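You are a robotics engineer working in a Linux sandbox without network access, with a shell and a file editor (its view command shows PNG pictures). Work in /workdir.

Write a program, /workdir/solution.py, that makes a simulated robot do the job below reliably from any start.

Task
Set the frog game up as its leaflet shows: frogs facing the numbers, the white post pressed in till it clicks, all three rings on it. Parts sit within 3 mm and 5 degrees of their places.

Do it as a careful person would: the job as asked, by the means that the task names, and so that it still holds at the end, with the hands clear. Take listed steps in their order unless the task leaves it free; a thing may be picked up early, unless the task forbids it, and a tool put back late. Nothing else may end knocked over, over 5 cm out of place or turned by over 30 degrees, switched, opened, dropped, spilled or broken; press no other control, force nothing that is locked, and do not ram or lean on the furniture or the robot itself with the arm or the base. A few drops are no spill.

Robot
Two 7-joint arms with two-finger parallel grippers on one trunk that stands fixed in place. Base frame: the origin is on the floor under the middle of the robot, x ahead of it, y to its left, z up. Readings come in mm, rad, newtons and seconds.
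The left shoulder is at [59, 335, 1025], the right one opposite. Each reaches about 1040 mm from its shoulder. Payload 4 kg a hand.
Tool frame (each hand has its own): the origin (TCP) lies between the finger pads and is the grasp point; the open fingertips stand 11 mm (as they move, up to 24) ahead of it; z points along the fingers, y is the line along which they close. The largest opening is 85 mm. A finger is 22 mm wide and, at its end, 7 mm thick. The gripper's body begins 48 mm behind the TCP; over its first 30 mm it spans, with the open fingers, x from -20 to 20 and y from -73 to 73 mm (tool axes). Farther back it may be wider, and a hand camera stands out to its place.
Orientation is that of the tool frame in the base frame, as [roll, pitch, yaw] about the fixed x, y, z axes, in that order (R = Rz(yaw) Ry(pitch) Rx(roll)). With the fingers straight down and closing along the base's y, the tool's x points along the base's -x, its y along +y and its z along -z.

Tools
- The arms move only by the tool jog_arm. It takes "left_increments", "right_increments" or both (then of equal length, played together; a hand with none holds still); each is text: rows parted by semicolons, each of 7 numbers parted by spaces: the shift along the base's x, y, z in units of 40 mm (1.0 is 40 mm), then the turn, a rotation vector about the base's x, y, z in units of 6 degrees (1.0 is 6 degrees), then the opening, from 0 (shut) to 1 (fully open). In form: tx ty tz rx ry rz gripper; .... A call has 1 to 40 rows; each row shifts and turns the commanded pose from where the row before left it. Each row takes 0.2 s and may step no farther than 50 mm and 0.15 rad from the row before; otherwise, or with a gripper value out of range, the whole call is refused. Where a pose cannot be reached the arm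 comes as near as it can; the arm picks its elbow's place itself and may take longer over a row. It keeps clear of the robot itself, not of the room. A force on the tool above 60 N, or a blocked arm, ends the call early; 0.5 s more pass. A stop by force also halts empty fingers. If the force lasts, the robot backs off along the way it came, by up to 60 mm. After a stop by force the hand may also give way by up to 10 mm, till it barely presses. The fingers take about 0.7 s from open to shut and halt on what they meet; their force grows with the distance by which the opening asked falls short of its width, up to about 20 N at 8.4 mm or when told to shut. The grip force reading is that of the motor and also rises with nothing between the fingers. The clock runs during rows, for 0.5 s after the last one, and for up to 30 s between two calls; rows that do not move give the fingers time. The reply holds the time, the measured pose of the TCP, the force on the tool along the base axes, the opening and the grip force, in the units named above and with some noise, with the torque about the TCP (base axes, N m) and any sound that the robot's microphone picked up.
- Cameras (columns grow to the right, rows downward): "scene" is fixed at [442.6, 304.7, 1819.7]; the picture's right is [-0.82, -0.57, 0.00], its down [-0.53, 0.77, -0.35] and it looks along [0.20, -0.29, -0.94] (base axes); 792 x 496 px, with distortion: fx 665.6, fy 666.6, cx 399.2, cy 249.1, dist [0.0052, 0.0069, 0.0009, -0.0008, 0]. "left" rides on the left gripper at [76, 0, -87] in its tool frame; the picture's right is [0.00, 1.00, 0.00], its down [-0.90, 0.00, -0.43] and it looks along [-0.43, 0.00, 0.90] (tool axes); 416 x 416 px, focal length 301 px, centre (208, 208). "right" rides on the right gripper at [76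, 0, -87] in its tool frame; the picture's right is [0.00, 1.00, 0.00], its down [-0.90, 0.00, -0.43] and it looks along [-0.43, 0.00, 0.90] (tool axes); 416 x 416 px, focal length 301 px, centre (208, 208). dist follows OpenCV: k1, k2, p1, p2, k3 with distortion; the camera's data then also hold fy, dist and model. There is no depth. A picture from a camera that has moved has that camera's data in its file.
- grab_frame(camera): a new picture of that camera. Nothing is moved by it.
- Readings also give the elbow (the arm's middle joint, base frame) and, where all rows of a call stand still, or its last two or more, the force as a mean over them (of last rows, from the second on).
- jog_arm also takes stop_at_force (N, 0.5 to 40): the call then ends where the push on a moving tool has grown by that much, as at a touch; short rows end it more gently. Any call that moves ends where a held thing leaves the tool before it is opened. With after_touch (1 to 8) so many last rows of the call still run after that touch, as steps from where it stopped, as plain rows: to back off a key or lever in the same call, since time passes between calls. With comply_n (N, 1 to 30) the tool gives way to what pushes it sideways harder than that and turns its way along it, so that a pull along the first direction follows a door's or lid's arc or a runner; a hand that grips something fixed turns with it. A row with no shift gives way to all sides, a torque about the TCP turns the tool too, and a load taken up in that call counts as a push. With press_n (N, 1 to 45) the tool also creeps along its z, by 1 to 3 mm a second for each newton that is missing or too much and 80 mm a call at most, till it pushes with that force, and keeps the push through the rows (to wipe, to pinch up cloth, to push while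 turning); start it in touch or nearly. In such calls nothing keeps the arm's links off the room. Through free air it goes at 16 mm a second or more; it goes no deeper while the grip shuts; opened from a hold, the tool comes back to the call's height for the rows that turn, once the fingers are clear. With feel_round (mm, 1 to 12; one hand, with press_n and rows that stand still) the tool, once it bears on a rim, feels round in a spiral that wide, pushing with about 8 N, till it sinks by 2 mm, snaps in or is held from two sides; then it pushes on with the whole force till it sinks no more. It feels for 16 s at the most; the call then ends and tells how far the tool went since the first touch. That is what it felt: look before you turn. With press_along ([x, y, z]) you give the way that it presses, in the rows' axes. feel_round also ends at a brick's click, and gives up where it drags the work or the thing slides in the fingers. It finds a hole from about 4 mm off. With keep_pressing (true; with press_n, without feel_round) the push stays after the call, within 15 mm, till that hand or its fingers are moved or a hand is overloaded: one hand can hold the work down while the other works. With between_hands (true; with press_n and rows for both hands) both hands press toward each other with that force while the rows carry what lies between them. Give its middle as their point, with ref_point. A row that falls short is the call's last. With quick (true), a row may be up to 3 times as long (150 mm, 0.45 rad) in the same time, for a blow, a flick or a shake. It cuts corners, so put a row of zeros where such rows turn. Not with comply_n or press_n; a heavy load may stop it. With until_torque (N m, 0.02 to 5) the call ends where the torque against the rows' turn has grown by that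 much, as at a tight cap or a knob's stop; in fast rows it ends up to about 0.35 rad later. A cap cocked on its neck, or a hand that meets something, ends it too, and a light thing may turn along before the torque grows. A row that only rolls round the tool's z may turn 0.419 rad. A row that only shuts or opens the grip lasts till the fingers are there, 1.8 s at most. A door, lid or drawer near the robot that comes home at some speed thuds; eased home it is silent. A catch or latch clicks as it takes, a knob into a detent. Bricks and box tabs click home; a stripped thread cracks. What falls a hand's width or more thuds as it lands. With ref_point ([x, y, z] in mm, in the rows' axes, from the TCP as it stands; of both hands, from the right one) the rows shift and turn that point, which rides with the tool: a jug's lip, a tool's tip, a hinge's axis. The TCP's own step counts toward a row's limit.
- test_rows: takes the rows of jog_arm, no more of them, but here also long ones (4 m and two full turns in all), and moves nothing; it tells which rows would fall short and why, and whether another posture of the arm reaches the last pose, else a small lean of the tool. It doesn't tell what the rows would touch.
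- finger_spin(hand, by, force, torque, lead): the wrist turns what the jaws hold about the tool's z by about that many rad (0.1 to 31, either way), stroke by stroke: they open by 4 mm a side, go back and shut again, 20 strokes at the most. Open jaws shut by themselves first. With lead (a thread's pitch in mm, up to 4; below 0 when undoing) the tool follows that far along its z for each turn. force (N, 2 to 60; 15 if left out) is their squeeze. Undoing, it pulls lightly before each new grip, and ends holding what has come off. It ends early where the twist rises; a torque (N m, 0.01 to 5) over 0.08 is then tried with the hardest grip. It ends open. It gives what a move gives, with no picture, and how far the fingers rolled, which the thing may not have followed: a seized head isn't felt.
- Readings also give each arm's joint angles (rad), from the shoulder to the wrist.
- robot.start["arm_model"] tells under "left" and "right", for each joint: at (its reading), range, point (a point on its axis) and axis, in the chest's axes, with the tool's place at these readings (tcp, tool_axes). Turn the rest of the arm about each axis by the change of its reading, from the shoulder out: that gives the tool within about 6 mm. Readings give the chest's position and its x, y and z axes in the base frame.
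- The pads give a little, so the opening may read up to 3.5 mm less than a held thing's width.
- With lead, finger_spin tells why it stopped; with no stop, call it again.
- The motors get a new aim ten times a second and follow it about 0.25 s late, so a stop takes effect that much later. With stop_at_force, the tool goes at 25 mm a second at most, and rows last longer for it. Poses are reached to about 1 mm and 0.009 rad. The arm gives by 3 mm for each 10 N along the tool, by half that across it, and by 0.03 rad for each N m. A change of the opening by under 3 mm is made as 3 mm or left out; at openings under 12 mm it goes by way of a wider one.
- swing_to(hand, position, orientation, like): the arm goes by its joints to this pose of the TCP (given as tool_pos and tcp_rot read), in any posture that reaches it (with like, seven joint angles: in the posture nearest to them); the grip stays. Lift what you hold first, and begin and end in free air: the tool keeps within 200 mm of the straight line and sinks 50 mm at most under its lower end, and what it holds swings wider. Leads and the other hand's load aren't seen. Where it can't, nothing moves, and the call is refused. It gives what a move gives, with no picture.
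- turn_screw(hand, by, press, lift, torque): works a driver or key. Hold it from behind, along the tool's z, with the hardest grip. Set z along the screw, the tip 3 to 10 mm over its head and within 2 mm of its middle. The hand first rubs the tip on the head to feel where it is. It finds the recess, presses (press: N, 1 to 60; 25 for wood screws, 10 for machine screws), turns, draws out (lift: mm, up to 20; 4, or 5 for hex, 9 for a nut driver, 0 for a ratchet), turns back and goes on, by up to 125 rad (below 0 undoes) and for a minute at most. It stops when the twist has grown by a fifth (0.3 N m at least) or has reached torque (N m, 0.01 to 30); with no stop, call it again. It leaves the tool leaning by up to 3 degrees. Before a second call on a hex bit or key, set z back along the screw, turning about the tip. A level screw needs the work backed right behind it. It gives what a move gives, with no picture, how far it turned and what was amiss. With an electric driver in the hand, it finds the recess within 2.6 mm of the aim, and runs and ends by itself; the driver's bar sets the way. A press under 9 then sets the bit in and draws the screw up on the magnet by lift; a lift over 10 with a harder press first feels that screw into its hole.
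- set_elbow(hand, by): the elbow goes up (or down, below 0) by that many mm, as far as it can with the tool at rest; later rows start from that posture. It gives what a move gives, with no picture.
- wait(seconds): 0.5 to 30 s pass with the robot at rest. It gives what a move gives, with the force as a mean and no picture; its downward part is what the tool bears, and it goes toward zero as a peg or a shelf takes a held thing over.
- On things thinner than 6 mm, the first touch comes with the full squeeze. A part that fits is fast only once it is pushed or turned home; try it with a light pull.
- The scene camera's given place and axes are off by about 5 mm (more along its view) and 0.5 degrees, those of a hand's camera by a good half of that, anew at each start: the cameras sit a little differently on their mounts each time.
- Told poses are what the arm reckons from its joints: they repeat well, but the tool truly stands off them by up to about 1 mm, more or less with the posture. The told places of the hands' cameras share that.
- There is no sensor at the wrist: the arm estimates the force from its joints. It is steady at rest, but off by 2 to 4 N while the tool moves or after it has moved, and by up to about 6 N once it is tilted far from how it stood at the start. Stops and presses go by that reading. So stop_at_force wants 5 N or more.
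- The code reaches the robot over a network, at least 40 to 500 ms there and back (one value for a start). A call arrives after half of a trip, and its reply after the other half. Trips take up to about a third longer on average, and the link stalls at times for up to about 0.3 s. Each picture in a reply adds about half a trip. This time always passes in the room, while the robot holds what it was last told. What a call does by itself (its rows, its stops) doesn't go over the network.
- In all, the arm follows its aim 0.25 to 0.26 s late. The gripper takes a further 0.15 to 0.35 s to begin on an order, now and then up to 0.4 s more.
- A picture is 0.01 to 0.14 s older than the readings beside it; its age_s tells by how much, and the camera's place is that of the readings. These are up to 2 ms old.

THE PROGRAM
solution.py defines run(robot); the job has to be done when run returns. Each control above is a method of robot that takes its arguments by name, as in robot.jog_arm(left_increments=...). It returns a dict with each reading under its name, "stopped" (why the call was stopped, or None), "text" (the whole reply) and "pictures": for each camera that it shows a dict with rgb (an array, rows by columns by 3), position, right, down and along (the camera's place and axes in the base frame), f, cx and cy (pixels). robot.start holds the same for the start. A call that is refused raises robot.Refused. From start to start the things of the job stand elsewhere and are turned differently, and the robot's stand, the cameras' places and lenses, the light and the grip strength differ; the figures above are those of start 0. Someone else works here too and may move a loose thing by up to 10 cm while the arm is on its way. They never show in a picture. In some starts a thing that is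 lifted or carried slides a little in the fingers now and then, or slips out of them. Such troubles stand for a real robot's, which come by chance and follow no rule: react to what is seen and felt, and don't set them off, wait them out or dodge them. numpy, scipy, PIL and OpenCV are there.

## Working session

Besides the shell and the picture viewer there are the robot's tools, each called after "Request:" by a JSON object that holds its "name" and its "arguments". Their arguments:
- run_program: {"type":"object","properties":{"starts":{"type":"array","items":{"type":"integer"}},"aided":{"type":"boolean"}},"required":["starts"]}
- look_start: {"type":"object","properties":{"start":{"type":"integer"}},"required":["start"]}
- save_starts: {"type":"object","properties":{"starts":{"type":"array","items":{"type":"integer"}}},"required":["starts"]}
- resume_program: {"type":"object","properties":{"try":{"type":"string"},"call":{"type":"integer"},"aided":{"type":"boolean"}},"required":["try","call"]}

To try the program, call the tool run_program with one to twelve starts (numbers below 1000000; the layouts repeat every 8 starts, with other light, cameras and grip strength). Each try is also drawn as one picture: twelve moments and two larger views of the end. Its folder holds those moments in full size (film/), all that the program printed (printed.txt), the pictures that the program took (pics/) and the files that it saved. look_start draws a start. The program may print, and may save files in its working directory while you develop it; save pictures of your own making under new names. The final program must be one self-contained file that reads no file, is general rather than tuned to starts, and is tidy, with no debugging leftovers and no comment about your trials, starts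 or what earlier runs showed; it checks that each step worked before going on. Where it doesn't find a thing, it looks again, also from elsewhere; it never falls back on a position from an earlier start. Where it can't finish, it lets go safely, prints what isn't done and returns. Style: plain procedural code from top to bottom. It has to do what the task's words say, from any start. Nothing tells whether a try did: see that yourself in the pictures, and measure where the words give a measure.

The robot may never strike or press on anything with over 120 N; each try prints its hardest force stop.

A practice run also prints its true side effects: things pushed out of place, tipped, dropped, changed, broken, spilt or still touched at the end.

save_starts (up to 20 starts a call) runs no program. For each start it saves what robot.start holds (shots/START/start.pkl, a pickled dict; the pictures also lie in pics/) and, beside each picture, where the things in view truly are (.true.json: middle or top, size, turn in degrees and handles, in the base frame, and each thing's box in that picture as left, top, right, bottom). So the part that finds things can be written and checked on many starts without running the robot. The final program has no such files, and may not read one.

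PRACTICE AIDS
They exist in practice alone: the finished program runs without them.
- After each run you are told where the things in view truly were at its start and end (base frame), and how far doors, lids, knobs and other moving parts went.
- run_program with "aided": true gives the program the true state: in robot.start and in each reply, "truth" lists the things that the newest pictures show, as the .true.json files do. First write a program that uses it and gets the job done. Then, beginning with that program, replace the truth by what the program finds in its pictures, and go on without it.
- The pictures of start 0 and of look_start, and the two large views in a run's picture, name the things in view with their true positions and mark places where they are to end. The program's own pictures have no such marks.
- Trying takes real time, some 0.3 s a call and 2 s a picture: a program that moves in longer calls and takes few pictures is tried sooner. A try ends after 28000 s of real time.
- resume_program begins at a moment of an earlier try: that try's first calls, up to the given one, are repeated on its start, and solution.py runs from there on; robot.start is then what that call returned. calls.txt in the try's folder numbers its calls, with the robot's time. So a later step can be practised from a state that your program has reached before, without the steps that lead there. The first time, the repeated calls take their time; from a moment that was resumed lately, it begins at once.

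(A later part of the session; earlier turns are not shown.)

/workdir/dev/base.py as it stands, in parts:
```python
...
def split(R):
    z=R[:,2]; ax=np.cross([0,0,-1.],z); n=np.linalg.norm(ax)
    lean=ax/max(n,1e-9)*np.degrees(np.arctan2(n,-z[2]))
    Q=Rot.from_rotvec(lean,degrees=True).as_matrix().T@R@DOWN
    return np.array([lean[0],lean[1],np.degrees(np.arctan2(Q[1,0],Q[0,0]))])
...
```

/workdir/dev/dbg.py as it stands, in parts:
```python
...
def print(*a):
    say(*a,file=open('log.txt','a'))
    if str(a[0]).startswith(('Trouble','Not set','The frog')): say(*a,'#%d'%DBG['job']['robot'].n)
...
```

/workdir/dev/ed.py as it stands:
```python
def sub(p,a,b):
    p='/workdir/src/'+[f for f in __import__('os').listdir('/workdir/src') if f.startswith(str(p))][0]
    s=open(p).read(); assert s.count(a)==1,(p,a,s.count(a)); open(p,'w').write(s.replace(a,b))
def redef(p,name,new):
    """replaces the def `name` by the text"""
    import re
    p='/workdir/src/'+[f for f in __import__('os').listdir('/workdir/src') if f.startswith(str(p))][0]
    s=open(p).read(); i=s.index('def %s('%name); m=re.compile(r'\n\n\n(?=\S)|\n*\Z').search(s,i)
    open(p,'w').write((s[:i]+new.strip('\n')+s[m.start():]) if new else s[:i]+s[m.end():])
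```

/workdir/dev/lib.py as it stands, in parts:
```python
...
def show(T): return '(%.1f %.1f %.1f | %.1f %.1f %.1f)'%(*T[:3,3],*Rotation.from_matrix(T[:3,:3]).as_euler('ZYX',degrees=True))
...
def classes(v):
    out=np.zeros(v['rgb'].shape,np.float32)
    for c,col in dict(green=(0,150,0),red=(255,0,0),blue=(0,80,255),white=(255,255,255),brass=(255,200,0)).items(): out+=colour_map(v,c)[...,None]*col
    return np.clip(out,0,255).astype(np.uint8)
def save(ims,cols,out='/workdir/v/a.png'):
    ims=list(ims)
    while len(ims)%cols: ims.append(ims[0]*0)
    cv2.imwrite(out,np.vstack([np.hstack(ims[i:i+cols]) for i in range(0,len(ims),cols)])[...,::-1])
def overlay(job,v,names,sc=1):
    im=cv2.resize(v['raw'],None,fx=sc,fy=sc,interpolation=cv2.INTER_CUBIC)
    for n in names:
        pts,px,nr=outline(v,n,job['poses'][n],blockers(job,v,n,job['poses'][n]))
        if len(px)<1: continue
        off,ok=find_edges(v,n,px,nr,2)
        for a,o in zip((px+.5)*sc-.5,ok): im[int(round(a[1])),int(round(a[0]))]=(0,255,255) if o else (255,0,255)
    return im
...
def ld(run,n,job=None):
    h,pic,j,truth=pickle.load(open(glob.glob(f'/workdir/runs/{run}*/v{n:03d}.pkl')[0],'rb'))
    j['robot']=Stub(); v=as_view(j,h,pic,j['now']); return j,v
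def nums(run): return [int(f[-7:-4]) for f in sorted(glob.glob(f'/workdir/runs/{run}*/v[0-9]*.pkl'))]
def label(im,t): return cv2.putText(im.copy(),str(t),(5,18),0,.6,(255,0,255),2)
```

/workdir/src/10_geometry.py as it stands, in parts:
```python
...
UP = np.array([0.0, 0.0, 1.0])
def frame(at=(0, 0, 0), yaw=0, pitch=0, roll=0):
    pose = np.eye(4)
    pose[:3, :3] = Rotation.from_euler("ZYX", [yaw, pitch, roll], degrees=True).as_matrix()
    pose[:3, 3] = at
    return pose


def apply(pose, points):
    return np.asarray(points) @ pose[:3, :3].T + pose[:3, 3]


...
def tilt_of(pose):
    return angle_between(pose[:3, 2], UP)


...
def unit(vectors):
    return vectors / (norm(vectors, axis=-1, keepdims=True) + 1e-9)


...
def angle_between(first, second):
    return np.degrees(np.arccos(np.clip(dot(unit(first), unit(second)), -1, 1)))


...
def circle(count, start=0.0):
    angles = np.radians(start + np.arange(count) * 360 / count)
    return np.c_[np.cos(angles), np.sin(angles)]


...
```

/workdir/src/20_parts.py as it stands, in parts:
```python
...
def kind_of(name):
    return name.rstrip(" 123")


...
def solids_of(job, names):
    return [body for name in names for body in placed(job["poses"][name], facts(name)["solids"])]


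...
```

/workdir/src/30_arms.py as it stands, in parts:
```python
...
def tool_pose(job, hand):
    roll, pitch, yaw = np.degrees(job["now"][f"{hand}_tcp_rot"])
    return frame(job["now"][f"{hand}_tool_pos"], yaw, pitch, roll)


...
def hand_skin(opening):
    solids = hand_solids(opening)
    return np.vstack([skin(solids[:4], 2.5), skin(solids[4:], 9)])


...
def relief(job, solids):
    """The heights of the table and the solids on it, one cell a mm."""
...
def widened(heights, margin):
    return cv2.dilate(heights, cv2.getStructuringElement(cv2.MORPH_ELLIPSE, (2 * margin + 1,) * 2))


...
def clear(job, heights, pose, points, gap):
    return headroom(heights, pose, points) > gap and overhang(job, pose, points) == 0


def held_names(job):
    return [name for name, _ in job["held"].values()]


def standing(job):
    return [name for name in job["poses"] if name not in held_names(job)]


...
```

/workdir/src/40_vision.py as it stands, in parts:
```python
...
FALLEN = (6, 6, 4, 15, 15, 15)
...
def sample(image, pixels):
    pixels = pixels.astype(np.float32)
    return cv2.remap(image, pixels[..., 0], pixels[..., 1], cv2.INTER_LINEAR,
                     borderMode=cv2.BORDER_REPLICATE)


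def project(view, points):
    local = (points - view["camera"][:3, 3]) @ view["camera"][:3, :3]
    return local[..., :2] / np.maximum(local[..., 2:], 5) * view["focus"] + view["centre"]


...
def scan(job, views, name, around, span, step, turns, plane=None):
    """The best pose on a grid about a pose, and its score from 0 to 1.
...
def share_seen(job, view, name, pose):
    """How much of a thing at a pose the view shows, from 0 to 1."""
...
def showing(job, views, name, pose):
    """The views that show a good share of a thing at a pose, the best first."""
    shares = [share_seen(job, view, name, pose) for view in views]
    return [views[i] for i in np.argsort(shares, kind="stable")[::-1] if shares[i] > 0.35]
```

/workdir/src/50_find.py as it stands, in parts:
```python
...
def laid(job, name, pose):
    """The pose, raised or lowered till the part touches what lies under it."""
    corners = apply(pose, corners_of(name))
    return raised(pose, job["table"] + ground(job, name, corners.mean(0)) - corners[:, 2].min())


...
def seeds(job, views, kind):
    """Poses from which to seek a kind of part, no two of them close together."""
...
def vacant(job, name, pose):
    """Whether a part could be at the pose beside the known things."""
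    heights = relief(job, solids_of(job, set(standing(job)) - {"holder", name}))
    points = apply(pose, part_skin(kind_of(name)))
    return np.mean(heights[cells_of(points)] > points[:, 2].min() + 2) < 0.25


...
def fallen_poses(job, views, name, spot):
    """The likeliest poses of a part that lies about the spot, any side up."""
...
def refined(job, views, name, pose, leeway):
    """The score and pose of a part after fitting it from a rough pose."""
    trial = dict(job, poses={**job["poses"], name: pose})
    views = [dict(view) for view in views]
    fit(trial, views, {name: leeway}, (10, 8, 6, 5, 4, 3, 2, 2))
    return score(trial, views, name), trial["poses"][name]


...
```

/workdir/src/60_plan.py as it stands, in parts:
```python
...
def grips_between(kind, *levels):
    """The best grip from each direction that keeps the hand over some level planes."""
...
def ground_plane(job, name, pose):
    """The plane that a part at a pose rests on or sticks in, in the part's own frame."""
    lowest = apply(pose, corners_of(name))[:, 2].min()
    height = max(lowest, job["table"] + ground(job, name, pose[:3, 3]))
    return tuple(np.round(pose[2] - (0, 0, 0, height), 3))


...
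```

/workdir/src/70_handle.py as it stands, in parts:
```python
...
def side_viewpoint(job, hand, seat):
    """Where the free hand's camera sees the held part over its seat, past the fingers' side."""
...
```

View /workdir/v/a.png

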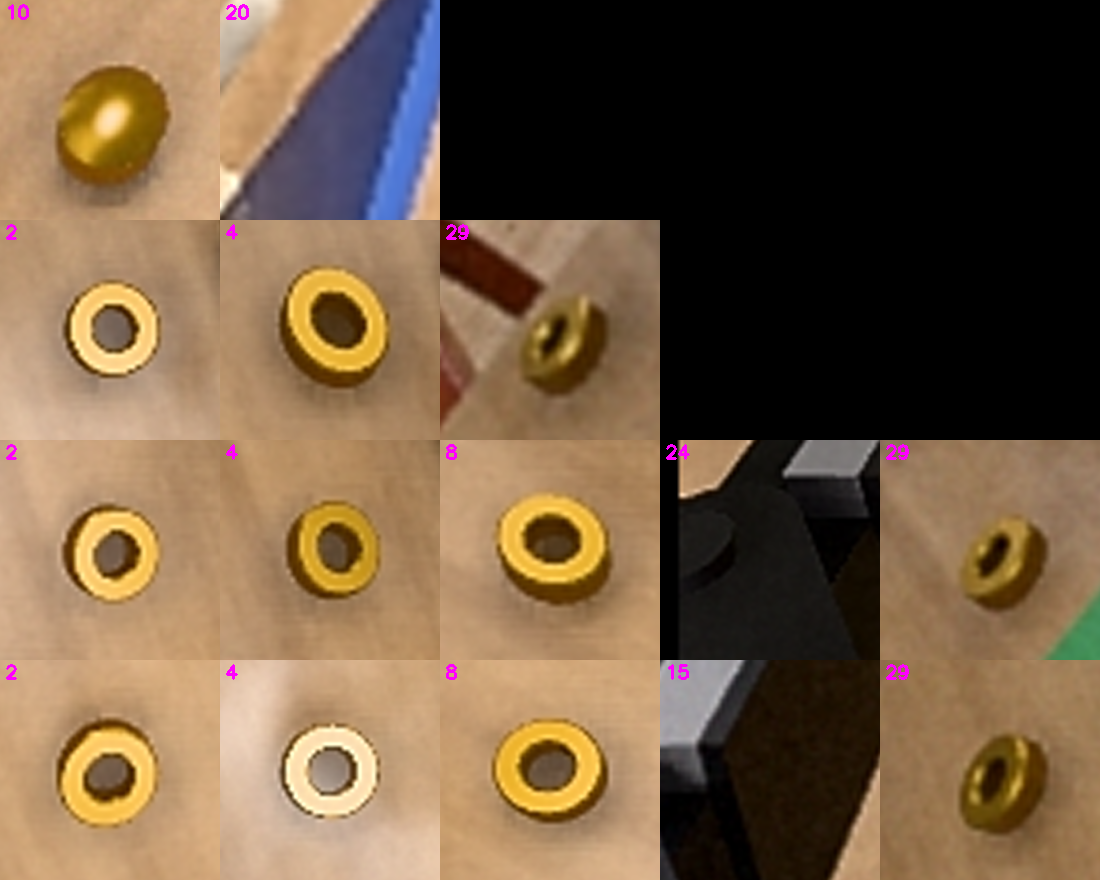

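```bash
cd /workdir && cat > dev/k2.py <<'E'
exec(open('dev/lib.py').read())
def feat(view,pose):
    eye=apply(inv(pose),view['camera'][:3,3]); z=9*(eye[2]>4.5)
    ang=angle_between(eye,UP*np.sign(eye[2]))
    inner,face=(sample(view['rgb'],project(view,apply(pose,np.c_[r*circle(24),np.full(24,z)]))[None]).sum(-1)[0] for r in (4.5,10.7))
    return ang,np.mean(face>1.15*inner),np.mean(face>1.3*inner),np.median(face/inner),norm(eye)
R=[];K=[]
for run in sorted(glob.glob('runs/01[89]*')+glob.glob('runs/020*')):
    run=run[5:]; N=nums(run)
    if not N: continue
    # poses after the first survey
    later=[n for n in N if n>33][0]; j0,_=ld(run,later)
    rings=[P for n,P in j0['poses'].items() if n.startswith('ring') and P[1,3]>-520]
    for n in [n for n in N if n<later]:
        j,v=ld(run,n); j['poses']={k:p for k,p in j0['poses'].items() if not k.startswith('ring')}; j['lenses']=j0['lenses']; v['camera']=v['told']@j0['lenses'][v['hand']]
        for P,out in [(P,R) for P in rings]+[(frame((641,-543,j0['table'])),K)]:
            if share_seen(j,v,'ring 1',P)<.35: continue
            if out is K:
                s,P=scan(j,[v],'ring 1',P,10,1,[0])
            else: s=scan(j,[v],'ring 1',P,0,1,[0])[0]
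            out.append((*feat(v,P),s,share_seen(j,v,'ring 1',P),int(run.split('start')[1]),n))
np.set_printoptions(precision=2,suppress=True,linewidth=150)
R=np.array(R);K=np.array(K); print(len(R)); print(R[np.argsort(R[:,1])][:25]); print(K)
E
python dev/k2.py
```

```text
270
[[ 61.21   0.     0.     0.82 521.38   0.19   1.    24.    31.  ]
 [ 42.56   0.     0.     0.99 332.1    0.06   0.36  20.    22.  ]
 [ 62.08   0.04   0.     1.07 526.55   0.3    1.     2.    30.  ]
 [ 25.9    0.08   0.04   1.01 323.99   0.09   0.57  18.    30.  ]
 [ 37.23   0.08   0.     1.05 487.06   0.03   0.55  20.     4.  ]
 [ 39.56   0.08   0.     1.01 387.08   0.05   0.39  19.    24.  ]
 [ 44.19   0.17   0.     0.54 506.26   0.06   0.39  24.    17.  ]
 [ 59.18   0.21   0.04   1.01 539.35   0.1    1.    25.    30.  ]
 [ 59.26   0.21   0.08   1.   540.55   0.1    1.    25.    30.  ]
 [ 44.25   0.25   0.21   0.8  507.31   0.03   0.48  16.    16.  ]
 [ 35.38   0.25   0.25   1.05 354.45   0.22   0.96  20.    26.  ]
 [ 66.1    0.25   0.08   1.03 608.68   0.33   0.88  27.    30.  ]
 [ 64.7    0.33   0.     1.08 576.84   0.3    1.     2.    30.  ]
 [ 57.66   0.38   0.29   1.   460.58   0.35   0.57  18.    32.  ]
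 [ 35.43   0.38   0.38   0.92 473.98   0.33   1.    16.    14.  ]
 [ 32.66   0.42   0.42   1.08 427.3    0.4    0.39  19.    16.  ]
 [ 25.8    0.42   0.33   1.08 323.86   0.35   0.79   2.    28.  ]
 [ 38.06   0.42   0.29   1.09 491.15   0.51   0.59  20.    15.  ]
 [ 32.7    0.42   0.42   1.07 427.74   0.36   0.38  19.    16.  ]
 [ 58.27   0.46   0.38   1.08 525.56   0.3    1.    25.    30.  ]
 [ 64.82   0.46   0.29   1.1  579.27   0.41   1.    18.    32.  ]
 [  5.61   0.5    0.5    1.22 296.64   0.22   1.    16.    28.  ]
 [ 59.1    0.5    0.38   1.17 480.07   0.57   1.    27.    30.  ]
 [ 62.25   0.5    0.12   1.13 529.18   0.51   1.    18.    32.  ]
 [ 58.21   0.5    0.42   1.15 524.66   0.28   1.    25.    30.  ]]
[[ 25.62   0.08   0.     0.86 428.64   0.67   1.     2.    11.  ]
 [ 71.1    0.46   0.12   1.09 759.6    0.09   0.7    2.    21.  ]
 [ 25.98   0.     0.     0.6  428.31   0.69   1.     6.    10.  ]
 [ 70.18   0.38   0.33   1.03 730.9    0.26   0.77   6.    20.  ]
 [ 25.95   0.     0.     0.7  429.4    0.67   1.     7.    13.  ]
 [ 26.31   0.     0.     0.66 430.6    0.69   1.    16.    11.  ]
 [ 26.17   0.     0.     0.69 429.96   0.68   1.    17.    13.  ]
 [ 26.02   0.     0.     0.74 429.22   0.71   1.    18.    13.  ]
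 [ 71.05   0.38   0.21   1.06 759.42   0.13   0.61  18.    23.  ]
 [ 26.71   0.     0.     0.56 429.19   0.72   1.    19.    11.  ]
 [ 70.81   0.     0.     0.9  773.06   0.04   0.41  19.    22.  ]
 [ 25.4    0.04   0.     0.82 427.42   0.66   1.    20.    12.  ]
 [ 71.04   0.     0.     0.71 752.26   0.27   0.88  20.    22.  ]
 [ 25.97   0.     0.     0.71 429.69   0.75   1.    21.    11.  ]
 [ 70.89   0.33   0.     1.   758.74   0.07   1.    21.    22.  ]
 [ 26.09   0.     0.     0.63 428.45   0.74   1.    22.    11.  ]
 [ 70.51   0.5    0.33   1.15 727.69   0.28   0.73  22.    22.  ]
 [ 25.98   0.     0.     0.57 430.62   0.75   1.    23.    10.  ]
 [ 26.93   0.     0.     0.59 434.09   0.7    1.    24.    12.  ]
 [ 25.81   0.     0.     0.81 434.63   0.63   1.    26.    11.  ]
 [ 70.95   0.08   0.     1.02 762.44   0.21   0.75  26.    21.  ]
 [ 26.52   0.     0.     0.78 431.49   0.57   1.    27.    11.  ]
 [ 26.93   0.     0.     0.62 429.62   0.64   1.    19.    11.  ]
 [ 70.95   0.5    0.38   1.15 773.87   0.     0.62  19.    22.  ]
 [ 26.01   0.     0.     0.6  429.36   0.75   1.    23.    10.  ]]
```

```bash
cd /workdir && cat > dev/k3.py <<'E'
exec(open('dev/lib.py').read())
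exec(open('dev/k2.py').read().split('R=[]')[0].split('\n',1)[1])
R=[];K=[]
for run in sorted(glob.glob('runs/01[89]*')+glob.glob('runs/020*')):
    run=run[5:]
    for n in [n for n in nums(run) if n>34]:
        j,v=ld(run,n)
        for name,P in list(j['poses'].items()):
            if not name.startswith('ring') or name in j['seated'] or share_seen(j,v,name,P)<.35: continue
            if norm(P[:3,3]-v['camera'][:3,3])>330: continue
            held=name in held_names(j)
            s,P=scan(j,[v],name,P,4,1,[0])
            knob=run=='020_start23' and name=='ring 2'
            (K if knob else R).append((*feat(v,P),s,share_seen(j,v,name,P),held,int(run.split('start')[1]),n))
np.set_printoptions(precision=2,suppress=True,linewidth=150)
R=np.array(R);K=np.array(K); print(len(R),(R[:,1]>.8).sum()); A=R[R[:,7]==0]; print(len(A),(A[:,1]>.8).sum()); print(A[np.argsort(A[:,1])][:14]); A=R[R[:,7]==1]; print(len(A),(A[:,1]>.8).sum());print(A[np.argsort(A[:,1])][:8]); print(K)
E
python dev/k3.py
```

```text
488 247
369 246
[[ 33.13   0.     0.     1.   241.63   0.71   0.38   0.    16.   175.  ]
 [ 16.46   0.     0.     0.54 159.72   0.77   0.91   0.    23.   462.  ]
 [ 52.3    0.21   0.12   0.83 286.54   0.64   0.52   0.    20.   391.  ]
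 [  9.42   0.21   0.08   0.77 167.56   0.85   0.84   0.    25.   384.  ]
 [ 15.44   0.25   0.21   0.73 160.63   0.78   0.89   0.    16.   416.  ]
 [ 33.57   0.25   0.25   1.04 239.58   0.39   0.61   0.    19.   143.  ]
 [ 17.59   0.25   0.12   0.7  149.53   0.72   0.89   0.    22.   410.  ]
 [ 15.85   0.25   0.17   0.91 157.95   0.75   0.88   0.    27.   420.  ]
 [ 14.67   0.29   0.25   0.77 166.64   0.8    0.84   0.    19.   363.  ]
 [ 13.83   0.29   0.25   0.61 167.88   0.85   0.93   0.    19.   387.  ]
 [ 33.76   0.29   0.29   1.   232.1    0.54   0.45   0.    27.    51.  ]
 [ 30.84   0.33   0.29   1.01 241.28   0.82   0.39   0.    24.   204.  ]
 [  8.25   0.33   0.33   0.58 167.38   0.83   0.91   0.    25.   432.  ]
 [ 33.39   0.33   0.29   1.07 239.33   0.35   0.64   0.    19.    48.  ]]
119 1
[[ 13.21   0.     0.     0.9  147.33   0.86   0.95   1.    19.   331.  ]
 [ 20.38   0.     0.     0.58 147.37   0.84   0.89   1.    19.   375.  ]
 [ 21.58   0.     0.     0.6  141.52   0.76   0.91   1.    16.   404.  ]
 [ 19.51   0.     0.     0.62 140.62   0.69   0.91   1.    16.   408.  ]
 [ 22.31   0.     0.     0.36 139.77   0.81   0.89   1.    23.   790.  ]
 [ 21.78   0.     0.     0.62 137.34   0.72   0.89   1.    23.   794.  ]
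 [ 18.65   0.     0.     0.71 138.17   0.73   0.93   1.    27.   388.  ]
 [ 10.99   0.     0.     0.91 141.58   0.81   0.95   1.    27.   360.  ]]
[[ 39.85   0.     0.     0.66 296.52   0.51   1.     0.    23.    58.  ]
 [ 34.14   0.     0.     0.55 303.51   0.67   1.     0.    23.   487.  ]
 [ 36.21   0.     0.     0.53 288.79   0.55   0.95   0.    23.   491.  ]
 [ 16.98   0.     0.     0.76 193.96   0.47   1.     0.    23.   703.  ]
 [ 22.39   0.12   0.     0.43 141.76   0.56   0.93   1.    23.   712.  ]
 [ 21.91   0.     0.     0.52 130.84   0.46   0.96   1.    23.   716.  ]
 [ 21.95   0.     0.     0.53 132.27   0.54   0.93   1.    23.   738.  ]
 [ 22.17   0.     0.     0.5  128.46   0.42   0.88   1.    23.   742.  ]
 [ 22.41   0.     0.     0.79 184.32   0.7    1.     0.    23.   782.  ]
 [ 13.23   0.21   0.08   0.83 179.7    0.51   1.     0.    23.   806.  ]
 [ 27.4    0.29   0.17   0.69 139.54   0.61   0.93   1.    23.   814.  ]
 [ 23.71   0.33   0.25   0.58 141.23   0.53   0.93   1.    23.   818.  ]
 [ 24.44   0.29   0.25   0.51 142.4    0.5    0.93   1.    23.   839.  ]
 [ 23.72   0.29   0.25   0.57 134.09   0.59   0.93   1.    23.   843.  ]]
```

```bash
cd /workdir && cat > dev/k4.py <<'E'
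exec(open('dev/lib.py').read())
ims=[]
def crop(run,n,name=None):
    j,v=ld(run,n)
    c=[(norm(P[:3,3]-v['camera'][:3,3]),P) for k,P in j['poses'].items() if k.startswith('ring') and k not in j['seated'] and (name is None or k==name)]
    P=min(c,key=lambda c:c[0])[1][:3,3]+(0,0,5); c=project(v,P)
    r=25*v['focus']/norm(P-v['camera'][:3,3]); s=90/r
    ims.append(label(cv2.warpAffine(v['raw'],np.array([[s,0,90-s*c[0]],[0,s,90-s*c[1]]]),(180,180),flags=cv2.INTER_CUBIC),n))
for n in (58,487,703,712,782,806): crop('020_start23',n,'ring 2')
for s,n in [(23,462),(25,384),(16,416),(22,410),(27,420),(19,363),(19,331),(19,375),(16,404),(27,388),(27,360),(25,432)]: crop('019_start%d'%s,n)
save(ims,6)
E
python dev/k4.py
```

```text
(no output)
```

View /workdir/v/a.png

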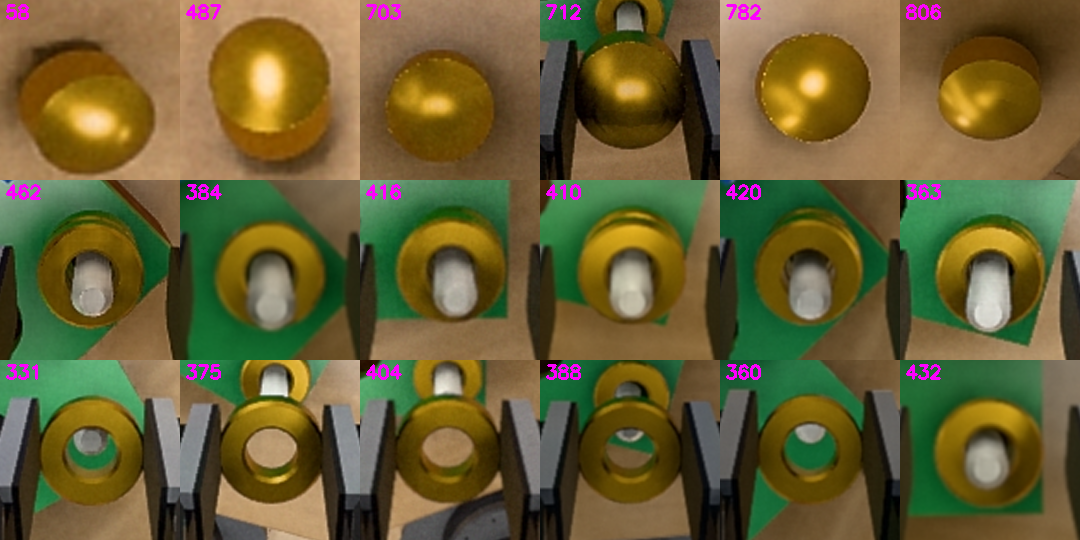

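```bash
cd /workdir && sed -i 's/if norm(P\[:3,3\]-v\[.camera.\]\[:3,3\])>330: continue/if norm(P[:3,3]-v["camera"][:3,3])>330 or P[2,3]>760 or share_seen(j,v,name,P)<.8: continue/; s/A=R\[R\[:,7\]==1\].*;print(A\[np.argsort(A\[:,1\])\]\[:8\]); //' dev/k3.py && python dev/k3.py
```

```text
212 200
212 200
[[ 42.17   0.33   0.33   0.99 255.54   0.47   0.91   0.    21.   128.  ]
 [ 81.75   0.33   0.12   1.07 307.59   0.76   1.     0.    23.   444.  ]
 [ 27.14   0.54   0.54   3.08 246.05   0.43   0.86   0.    20.   103.  ]
 [ 42.3    0.58   0.58   1.97 269.38   0.48   1.     0.    25.    69.  ]
 [ 48.06   0.62   0.62   2.09 249.71   0.57   1.     0.    19.   173.  ]
 [ 48.07   0.62   0.62   2.27 249.46   0.59   1.     0.    19.   177.  ]
 [ 48.05   0.62   0.62   2.11 249.53   0.62   1.     0.    19.   163.  ]
 [ 48.07   0.62   0.62   2.19 249.46   0.59   1.     0.    19.   167.  ]
 [ 76.59   0.71   0.71   1.37 306.95   0.75   1.     0.    23.   441.  ]
 [ 43.08   0.71   0.71   3.41 274.31   0.44   1.     0.    25.    96.  ]
 [ 55.15   0.75   0.75   2.08 277.09   0.75   1.     0.    25.   100.  ]
 [ 54.73   0.79   0.79   2.17 274.2    0.87   1.     0.    25.   100.  ]
 [ 26.67   0.83   0.79   2.45 235.13   0.43   1.     0.    19.   104.  ]
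 [ 30.47   0.88   0.83   2.52 302.54   0.64   1.     0.    25.   246.  ]]
[[ 39.85   0.     0.     0.66 296.52   0.51   1.     0.    23.    58.  ]
 [ 34.14   0.     0.     0.55 303.51   0.67   1.     0.    23.   487.  ]
 [ 36.21   0.     0.     0.53 288.79   0.55   0.95   0.    23.   491.  ]
 [ 16.98   0.     0.     0.76 193.96   0.47   1.     0.    23.   703.  ]
 [ 22.41   0.     0.     0.79 184.32   0.7    1.     0.    23.   782.  ]
 [ 13.23   0.21   0.08   0.83 179.7    0.51   1.     0.    23.   806.  ]]
```

```bash
cd /workdir && cp -r src bak/src_020 && cat > /tmp/e.py <<'E'
exec(open('/workdir/dev/ed.py').read())
redef(50,'has_bore','''
def has_bore(job, views, name, pose):
    """Whether a ring shows a hole darker than its face, which tells it from other round things."""
    if kind_of(name) != "ring":
        return True
    for view in showing(job, views, name, pose):
        eye = apply(inv(pose), view["camera"][:3, 3])
        rounds = [np.c_[radius * circle(24), np.full(24, 9 * (eye[2] > 0))] for radius in (4.5, 10.7)]
        hole, face = sample(view["rgb"], project(view, apply(pose, rounds))).sum(-1)
        if abs(unit(eye)[2]) > 0.5 and np.mean(face > 1.15 * hole) > 0.6:
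            return True
    return False
''')
E
python /tmp/e.py
cat > dev/p5.py <<'E'
exec(open('dev/lib.py').read())
run='020_start19'; n=[n for n in nums(run) if n>190][0]; job,v=ld(run,n); name='big frog'; P=job['poses'][name]; print(show(P),tilt_of(P))
print('y axis z',P[2,1],'x axis z',P[2,0],'z',P[2,2])
g=ground_plane(job,name,P); print(g)
G,C,W=grips_between(name,g); 
for a,c,w in zip(G,C,W): print(w,'%.1f'%c,'lean %.0f'%(180-tilt_of(P@a)),np.round((P@a)[:3,3]),np.round(a[:3,3]),np.round(a[:3,2],2))
ims=[]
for m in nums(run):
    if 96<m<=104:
        j,v=ld(run,m); j['poses'][name]=P; im=overlay(j,v,[name],2); c=(project(v,P[:3,3])*2).astype(int); ims.append(np.pad(im,((200,200),(200,200),(0,0)))[c[1]:c[1]+400,c[0]:c[0]+400])
save(ims,3)
E
python dev/p5.py
```

```text
(693.7 222.4 777.7 | -109.7 47.6 159.8) 129.2135562126399
y axis z 0.23295636710255915 x axis z -0.7389441864683263 z -0.6322126385252368
(np.float64(-0.739), np.float64(0.233), np.float64(-0.632), np.float64(37.637))
52.6 5.2 lean 73 [669. 219. 788.] [ 0. 26. -7.] [-0.   -1.    0.09]
52.6 4.5 lean 70 [671. 222. 785.] [ 0. 24. -3.] [-0.   -0.98  0.17]
52.6 4.0 lean 67 [669. 225. 784.] [ 0. 25.  0.] [-0.   -0.97  0.26]
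52.6 3.6 lean 64 [675. 223. 783.] [ 0. 20. -1.] [-0.   -0.94  0.34]
52.6 3.1 lean 61 [680. 223. 782.] [ 0. 14. -1.] [-0.   -0.91  0.42]
52.6 3.0 lean 59 [675. 224. 782.] [ 0. 19. -0.] [-0.   -0.87  0.5 ]
52.6 2.8 lean 56 [678. 222. 783.] [ 0. 16. -2.] [-0.   -0.82  0.57]
52.6 2.7 lean 54 [681. 221. 783.] [-0. 13. -3.] [-0.   -0.77  0.64]
52.6 2.6 lean 52 [678. 222. 783.] [ 0. 17. -2.] [-0.   -0.71  0.71]
52.6 2.5 lean 51 [681. 221. 783.] [ 0. 14. -3.] [-0.   -0.64  0.77]
52.6 2.3 lean 49 [679. 223. 782.] [ 0. 16. -1.] [-0.   -0.57  0.82]
52.6 2.2 lean 48 [682. 222. 782.] [ 0. 13. -2.] [-0.   -0.5   0.87]
52.6 2.3 lean 48 [679. 223. 782.] [ 0. 15. -0.] [-0.   -0.42  0.91]
52.6 2.2 lean 48 [688. 220. 782.] [ 0.  7. -4.] [-0.   -0.34  0.94]
52.6 2.3 lean 48 [685. 221. 782.] [ 0.  9. -3.] [-0.   -0.26  0.97]
52.6 2.4 lean 48 [682. 219. 784.] [ 0. 13. -5.] [-0.   -0.17  0.98]
52.6 2.5 lean 49 [679. 219. 785.] [ 0. 15. -6.] [-0.   -0.09  1.  ]
52.6 2.5 lean 51 [688. 218. 783.] [ 0.  6. -7.] [-0. -0.  1.]
52.6 2.6 lean 52 [692. 217. 783.] [ 0.  3. -7.] [0.   0.09 1.  ]
52.6 2.6 lean 54 [689. 219. 782.] [ 0.  6. -5.] [0.   0.17 0.98]
52.6 2.6 lean 57 [685. 220. 783.] [ 0.  9. -4.] [0.   0.26 0.97]
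52.6 2.8 lean 59 [689. 219. 782.] [ 0.  6. -5.] [0.   0.34 0.94]
52.6 2.9 lean 62 [684. 221. 782.] [ 0. 11. -2.] [0.   0.42 0.91]
52.6 3.3 lean 64 [688. 218. 783.] [-0.  6. -6.] [0.   0.5  0.87]
52.6 3.6 lean 67 [683. 220. 783.] [ 0. 11. -5.] [0.   0.57 0.82]
52.6 4.4 lean 70 [680. 218. 786.] [-0. 14. -7.] [0.   0.64 0.77]
52.6 5.2 lean 74 [691. 212. 788.] [  0.   5. -15.] [0.   0.71 0.71]
52.6 5.2 lean 74 [691. 212. 788.] [  0.   5. -15.] [0.   0.71 0.71]
52.6 4.4 lean 70 [680. 218. 786.] [ 0. 14. -7.] [0.   0.64 0.77]
52.6 3.6 lean 67 [683. 220. 783.] [ 0. 11. -5.] [0.   0.57 0.82]
52.6 3.3 lean 64 [688. 218. 783.] [-0.  6. -6.] [0.   0.5  0.87]
52.6 2.9 lean 62 [684. 221. 782.] [ 0. 11. -2.] [0.   0.42 0.91]
52.6 2.8 lean 59 [689. 219. 782.] [ 0.  6. -5.] [0.   0.34 0.94]
52.6 2.6 lean 57 [685. 220. 783.] [ 0.  9. -4.] [0.   0.26 0.97]
52.6 2.6 lean 54 [689. 219. 782.] [ 0.  6. -5.] [0.   0.17 0.98]
52.6 2.6 lean 52 [692. 217. 783.] [ 0.  3. -7.] [0.   0.09 1.  ]
52.6 2.5 lean 51 [688. 218. 783.] [ 0.  6. -7.] [0. 0. 1.]
52.6 2.5 lean 49 [679. 219. 785.] [ 0. 15. -6.] [-0.   -0.09  1.  ]
52.6 2.4 lean 48 [682. 219. 784.] [ 0. 13. -5.] [-0.   -0.17  0.98]
52.6 2.3 lean 48 [685. 221. 782.] [ 0.  9. -3.] [-0.   -0.26  0.97]
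52.6 2.2 lean 48 [688. 220. 782.] [-0.  7. -4.] [-0.   -0.34  0.94]
52.6 2.3 lean 48 [679. 223. 782.] [ 0. 15. -0.] [-0.   -0.42  0.91]
52.6 2.2 lean 48 [682. 222. 782.] [ 0. 13. -2.] [-0.   -0.5   0.87]
52.6 2.3 lean 49 [679. 223. 782.] [ 0. 16. -1.] [-0.   -0.57  0.82]
52.6 2.5 lean 51 [681. 221. 783.] [ 0. 14. -3.] [-0.   -0.64  0.77]
52.6 2.6 lean 52 [678. 222. 783.] [ 0. 17. -2.] [-0.   -0.71  0.71]
52.6 2.7 lean 54 [681. 221. 783.] [ 0. 13. -3.] [-0.   -0.77  0.64]
52.6 2.8 lean 56 [678. 222. 783.] [ 0. 16. -2.] [-0.   -0.82  0.57]
52.6 3.0 lean 59 [675. 224. 782.] [ 0. 19. -0.] [-0.   -0.87  0.5 ]
52.6 3.1 lean 61 [680. 223. 782.] [ 0. 14. -1.] [-0.   -0.91  0.42]
52.6 3.6 lean 64 [675. 223. 783.] [ 0. 20. -1.] [-0.   -0.94  0.34]
52.6 4.0 lean 67 [669. 225. 784.] [ 0. 25.  0.] [-0.   -0.97  0.26]
52.6 4.5 lean 70 [671. 222. 785.] [ 0. 24. -3.] [-0.   -0.98  0.17]
52.6 5.2 lean 73 [669. 219. 788.] [ 0. 26. -7.] [-0.   -1.    0.09]
46.0 4.2 lean 66 [700. 248. 797.] [-32.   0.   7.] [ 0.91 -0.   -0.42]
46.0 2.8 lean 61 [697. 238. 786.] [-17.   0.   6.] [ 0.94 -0.   -0.34]
46.0 2.3 lean 57 [694. 231. 776.] [-4.  0.  8.] [ 0.97 -0.   -0.26]
46.0 2.1 lean 52 [693. 227. 772.] [ 1. -0.  7.] [ 0.98 -0.   -0.17]
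46.0 1.9 lean 47 [694. 230. 775.] [-3.  0.  8.] [ 1.   -0.   -0.09]
46.0 1.7 lean 42 [693. 229. 773.] [-1.  0.  8.] [ 1. -0. -0.]
46.0 1.6 lean 38 [693. 229. 774.] [-2.  0.  8.] [ 1.   -0.    0.09]
46.0 1.5 lean 33 [694. 229. 775.] [-3.  0.  7.] [ 0.98 -0.    0.17]
46.0 1.4 lean 29 [693. 228. 774.] [-0.  0.  7.] [ 0.97 -0.    0.26]
46.0 1.4 lean 24 [693. 228. 775.] [-1.  0.  6.] [ 0.94 -0.    0.34]
46.0 1.3 lean 20 [693. 226. 773.] [ 1. -0.  6.] [ 0.91 -0.    0.42]
46.0 1.3 lean 17 [694. 232. 776.] [-5.  0.  8.] [ 0.87 -0.    0.5 ]
46.0 1.3 lean 15 [693. 230. 772.] [-0.  0. 10.] [ 0.82 -0.    0.57]
46.0 1.2 lean 13 [693. 229. 773.] [-1.  0.  8.] [ 0.77 -0.    0.64]
46.0 1.1 lean 14 [693. 228. 772.] [ 2. -0.  8.] [ 0.71 -0.    0.71]
46.0 1.3 lean 16 [693. 226. 773.] [ 2. -0.  6.] [ 0.64 -0.    0.77]
46.0 1.2 lean 20 [693. 230. 772.] [-1.  0. 10.] [ 0.57 -0.    0.82]
46.0 1.3 lean 24 [693. 228. 774.] [-0.  0.  7.] [ 0.5  -0.    0.87]
46.0 1.5 lean 28 [694. 232. 774.] [-4.  0. 10.] [ 0.42 -0.    0.91]
46.0 1.5 lean 32 [693. 224. 773.] [ 3. -0.  4.] [ 0.34 -0.    0.94]
46.0 1.7 lean 37 [693. 228. 774.] [-1.  0.  6.] [ 0.26 -0.    0.97]
46.0 1.6 lean 41 [693. 226. 773.] [ 2. -0.  6.] [ 0.17 -0.    0.98]
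46.0 1.8 lean 46 [693. 223. 773.] [ 4. -0.  4.] [ 0.09 -0.    1.  ]
46.0 1.9 lean 51 [692. 222. 771.] [ 6. -0.  4.] [ 0. -0.  1.]
46.0 2.3 lean 56 [692. 218. 770.] [ 9. -0.  2.] [-0.09  0.    1.  ]
46.0 2.5 lean 60 [692. 223. 771.] [ 5. -0.  4.] [-0.17  0.    0.98]
46.0 2.7 lean 65 [692. 222. 769.] [ 7. -0.  5.] [-0.26  0.    0.97]
46.0 3.2 lean 70 [692. 223. 773.] [ 4. -0.  4.] [-0.34  0.    0.94]
46.0 3.7 lean 75 [693. 217. 778.] [ 3. -0. -4.] [-0.42  0.    0.91]
46.0 4.3 lean 80 [696. 224. 786.] [-7.  0. -4.] [-0.5   0.    0.87]
46.0 5.4 lean 85 [698. 228. 795.] [-17.   0.  -7.] [-0.57  0.    0.82]
46.0 3.9 lean 65 [698. 223. 794.] [-14.   0. -10.] [-0.26  0.    0.97]
46.0 3.1 lean 60 [696. 221. 786.] [-5.  0. -7.] [-0.17  0.    0.98]
46.0 2.4 lean 56 [693. 222. 775.] [ 3. -0.  1.] [-0.09  0.    1.  ]
46.0 1.9 lean 51 [692. 222. 771.] [ 6. -0.  4.] [-0.  0.  1.]
46.0 1.8 lean 46 [693. 223. 773.] [ 4. -0.  4.] [ 0.09 -0.    1.  ]
46.0 1.6 lean 41 [693. 226. 773.] [ 2. -0.  6.] [ 0.17 -0.    0.98]
46.0 1.7 lean 37 [693. 228. 774.] [-1.  0.  6.] [ 0.26 -0.    0.97]
46.0 1.5 lean 32 [693. 224. 773.] [ 3. -0.  4.] [ 0.34 -0.    0.94]
46.0 1.5 lean 28 [694. 232. 774.] [-4.  0. 10.] [ 0.42 -0.    0.91]
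46.0 1.3 lean 24 [693. 228. 774.] [-0.  0.  7.] [ 0.5  -0.    0.87]
46.0 1.2 lean 20 [693. 230. 772.] [-1.  0. 10.] [ 0.57 -0.    0.82]
46.0 1.3 lean 16 [693. 226. 773.] [ 2. -0.  6.] [ 0.64 -0.    0.77]
46.0 1.1 lean 14 [693. 228. 772.] [ 2. -0.  8.] [ 0.71 -0.    0.71]
46.0 1.2 lean 13 [693. 229. 773.] [-1.  0.  8.] [ 0.77 -0.    0.64]
46.0 1.3 lean 15 [693. 230. 772.] [-0.  0. 10.] [ 0.82 -0.    0.57]
46.0 1.3 lean 17 [694. 232. 776.] [-5.  0.  8.] [ 0.87 -0.    0.5 ]
46.0 1.3 lean 20 [693. 226. 773.] [ 1. -0.  6.] [ 0.91 -0.    0.42]
46.0 1.4 lean 24 [693. 228. 775.] [-1.  0.  6.] [ 0.94 -0.    0.34]
46.0 1.4 lean 29 [693. 228. 774.] [-0.  0.  7.] [ 0.97 -0.    0.26]
46.0 1.5 lean 33 [694. 229. 775.] [-3.  0.  7.] [ 0.98 -0.    0.17]
46.0 1.6 lean 38 [693. 229. 774.] [-2.  0.  8.] [ 1.   -0.    0.09]
46.0 1.7 lean 42 [693. 229. 773.] [-1.  0.  8.] [ 1. -0.  0.]
46.0 1.9 lean 47 [694. 230. 775.] [-3.  0.  8.] [ 1.   -0.   -0.09]
46.0 2.1 lean 52 [693. 227. 772.] [ 1. -0.  7.] [ 0.98 -0.   -0.17]
46.0 2.2 lean 57 [693. 229. 774.] [-1.  0.  7.] [ 0.97 -0.   -0.26]
46.0 2.5 lean 61 [693. 228. 774.] [-0.  0.  6.] [ 0.94 -0.   -0.34]
46.0 2.7 lean 66 [694. 232. 777.] [-5.  0.  8.] [ 0.91 -0.   -0.42]
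46.0 3.0 lean 71 [695. 234. 778.] [-7.  0.  8.] [ 0.87 -0.   -0.5 ]
46.0 3.4 lean 76 [695. 236. 779.] [-10.   0.   9.] [ 0.82 -0.   -0.57]
46.0 4.4 lean 81 [698. 245. 787.] [-22.   0.  11.] [ 0.77 -0.   -0.64]
46.0 5.9 lean 86 [701. 250. 799.] [-35.   0.   7.] [ 0.71 -0.   -0.71]
```

View /workdir/v/a.png

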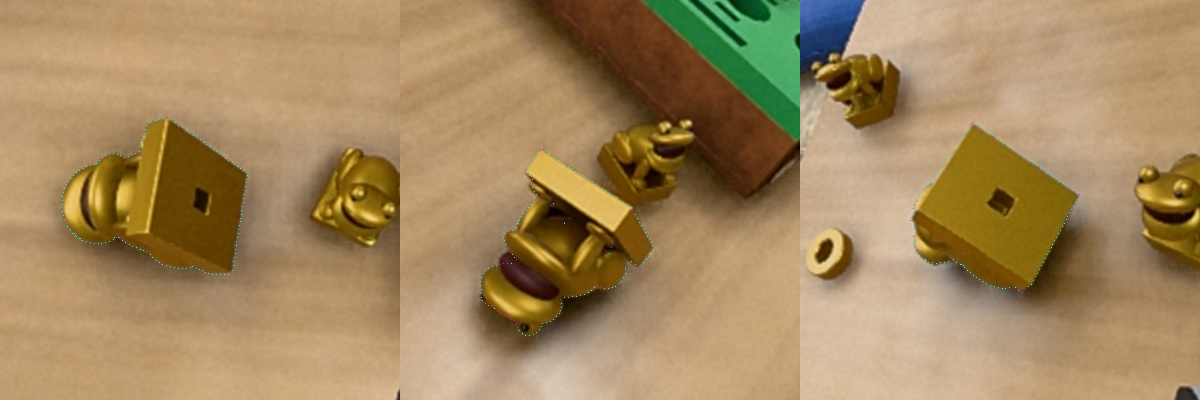

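```bash
cd /workdir && cat > dev/p6.py <<'E'
exec(open('dev/lib.py').read())
run='020_start19'; n=[n for n in nums(run) if n>190][0]; job,v=ld(run,n); name='big frog'; P=job['poses'][name]
G,C,W=grips_between(name,ground_plane(job,name,P))
around=relief(job,solids_of(job,set(standing(job))-{name})); own=widened(relief(job,solids_of(job,[name])),2)
for w in (46,52.6):
    k=np.flatnonzero(W==w); print(w,'free of others',sum(clear(job,widened(around,2),P@G[i],hand_skin(int(w)+11),.5) for i in k),'free of own map',sum(clear(job,own,P@G[i],hand_skin(int(w)+16),.5) for i in k),'of',len(k))
# post identify
N=[n for n in nums(run) if 113<n<=121]; job,_=ld(run,N[-1]); views=[ld(run,n)[1] for n in N]
spot=np.array([543,-272,768.]); 
for s,p in sorted([refined(job,views,'post',r,FALLEN) for r in fallen_poses(job,views,'post',spot)],key=lambda f:-f[0])[:5]: print('%.2f'%s,show(p),'%.1f'%(laid(job,'post',p)-p)[2,3],vacant(job,'post',p))
# bridge seeds
run='020_start23'; N=[n for n in nums(run) if 392<n<=399]; job,v=ld(run,N[0]); print([show(p) for p in seeds(job,[v],'bridge')])
ims=[v['raw'],classes(v)]
job,v=ld(run,[n for n in nums(run) if n<=598][-1]); ims.append(overlay(job,v,['post','box']))
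try: print(show(side_viewpoint(job,'right',job['way']['end'])))
except RuntimeError as e: print(e)
print(show(tool_pose(job,'right')),tool_pose(job,'right')[:3,2])
save(ims,3)
E
python dev/p6.py; grep -n -A12 '== post right' runs/020_start23/log.txt | cut -c1-200
```

```text
46 free of others 42 free of own map 8 of 62
52.6 free of others 4 free of own map 0 of 54
0.80 (547.6 -296.7 745.1 | 39.1 -85.0 -120.7) 2.3 False
0.80 (547.6 -296.7 745.1 | -140.9 85.0 120.7) 2.3 False
0.45 (546.2 -280.2 737.7 | -91.1 -29.8 9.9) 4.6 False
0.45 (546.2 -280.2 737.7 | 88.9 29.8 -9.9) 4.6 False
0.44 (537.8 -253.0 785.1 | -59.8 -28.1 174.8) 5.8 False
['(650.3 371.4 740.0 | 0.0 0.0 0.0)', '(692.7 122.7 740.0 | 0.0 0.0 0.0)']
(458.7 -197.3 936.0 | -60.9 -7.3 -114.0)
(632.2 -59.5 866.6 | -35.5 -44.8 179.5) [ 0.56852627 -0.41643356 -0.70947937]
282:== post right cost 4.3 w10 lean 44>45  t 1710.4 call 581
283-  #584 fit post 0.78 [0.08 -0.40 1.18 -0.07 -0.00 -0.00]
284-  NO WATCHER
285-  #598 held post 0.69 [-1.63 -0.36 -0.02 0.35 -0.35 0.33]
286-  #598 held post 0.88 [-14.06 -0.56 1.04 0.20 13.07 0.38]
287-  #598 fit post 0.88 [-0.20 -0.05 0.75 0.02 0.23 0.03]; box 0.80 [0.14 0.00 0.19 0.03 0.00 -0.01]
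288-  #601 held post 0.83 [0.00 0.07 -0.26 -0.03 -0.10 -0.05]
289-  #601 held post 0.82 [-1.07 0.11 -1.22 -0.02 0.98 -0.07]
290-  #601 fit post 0.83 [0.30 0.01 -0.31 -0.01 -0.35 -0.01]; box 0.88 [-0.01 -0.07 0.05 0.06 0.02 -0.03]
291-    #604 off seat [-1.57 -0.25 9.43 0.14 0.39 -0.21] [-2.0, -1.8, 5.5]
292-    #605 jog_a [('press', 7)] [-3.1, -1.8, 6.7] 10.0 stops so far: 1
293-    #605 off seat [-2.32 -0.47 9.19 0.05 0.50 -0.15] [-3.1, -1.8, 6.7]
294-    #606 jog_a [('press', 12), ('feel_', 4)] [-2.6, -4.2, 7.0] 10.0 the right went: [-5.3, 0.9, -8.9] | stops so far: 1
```

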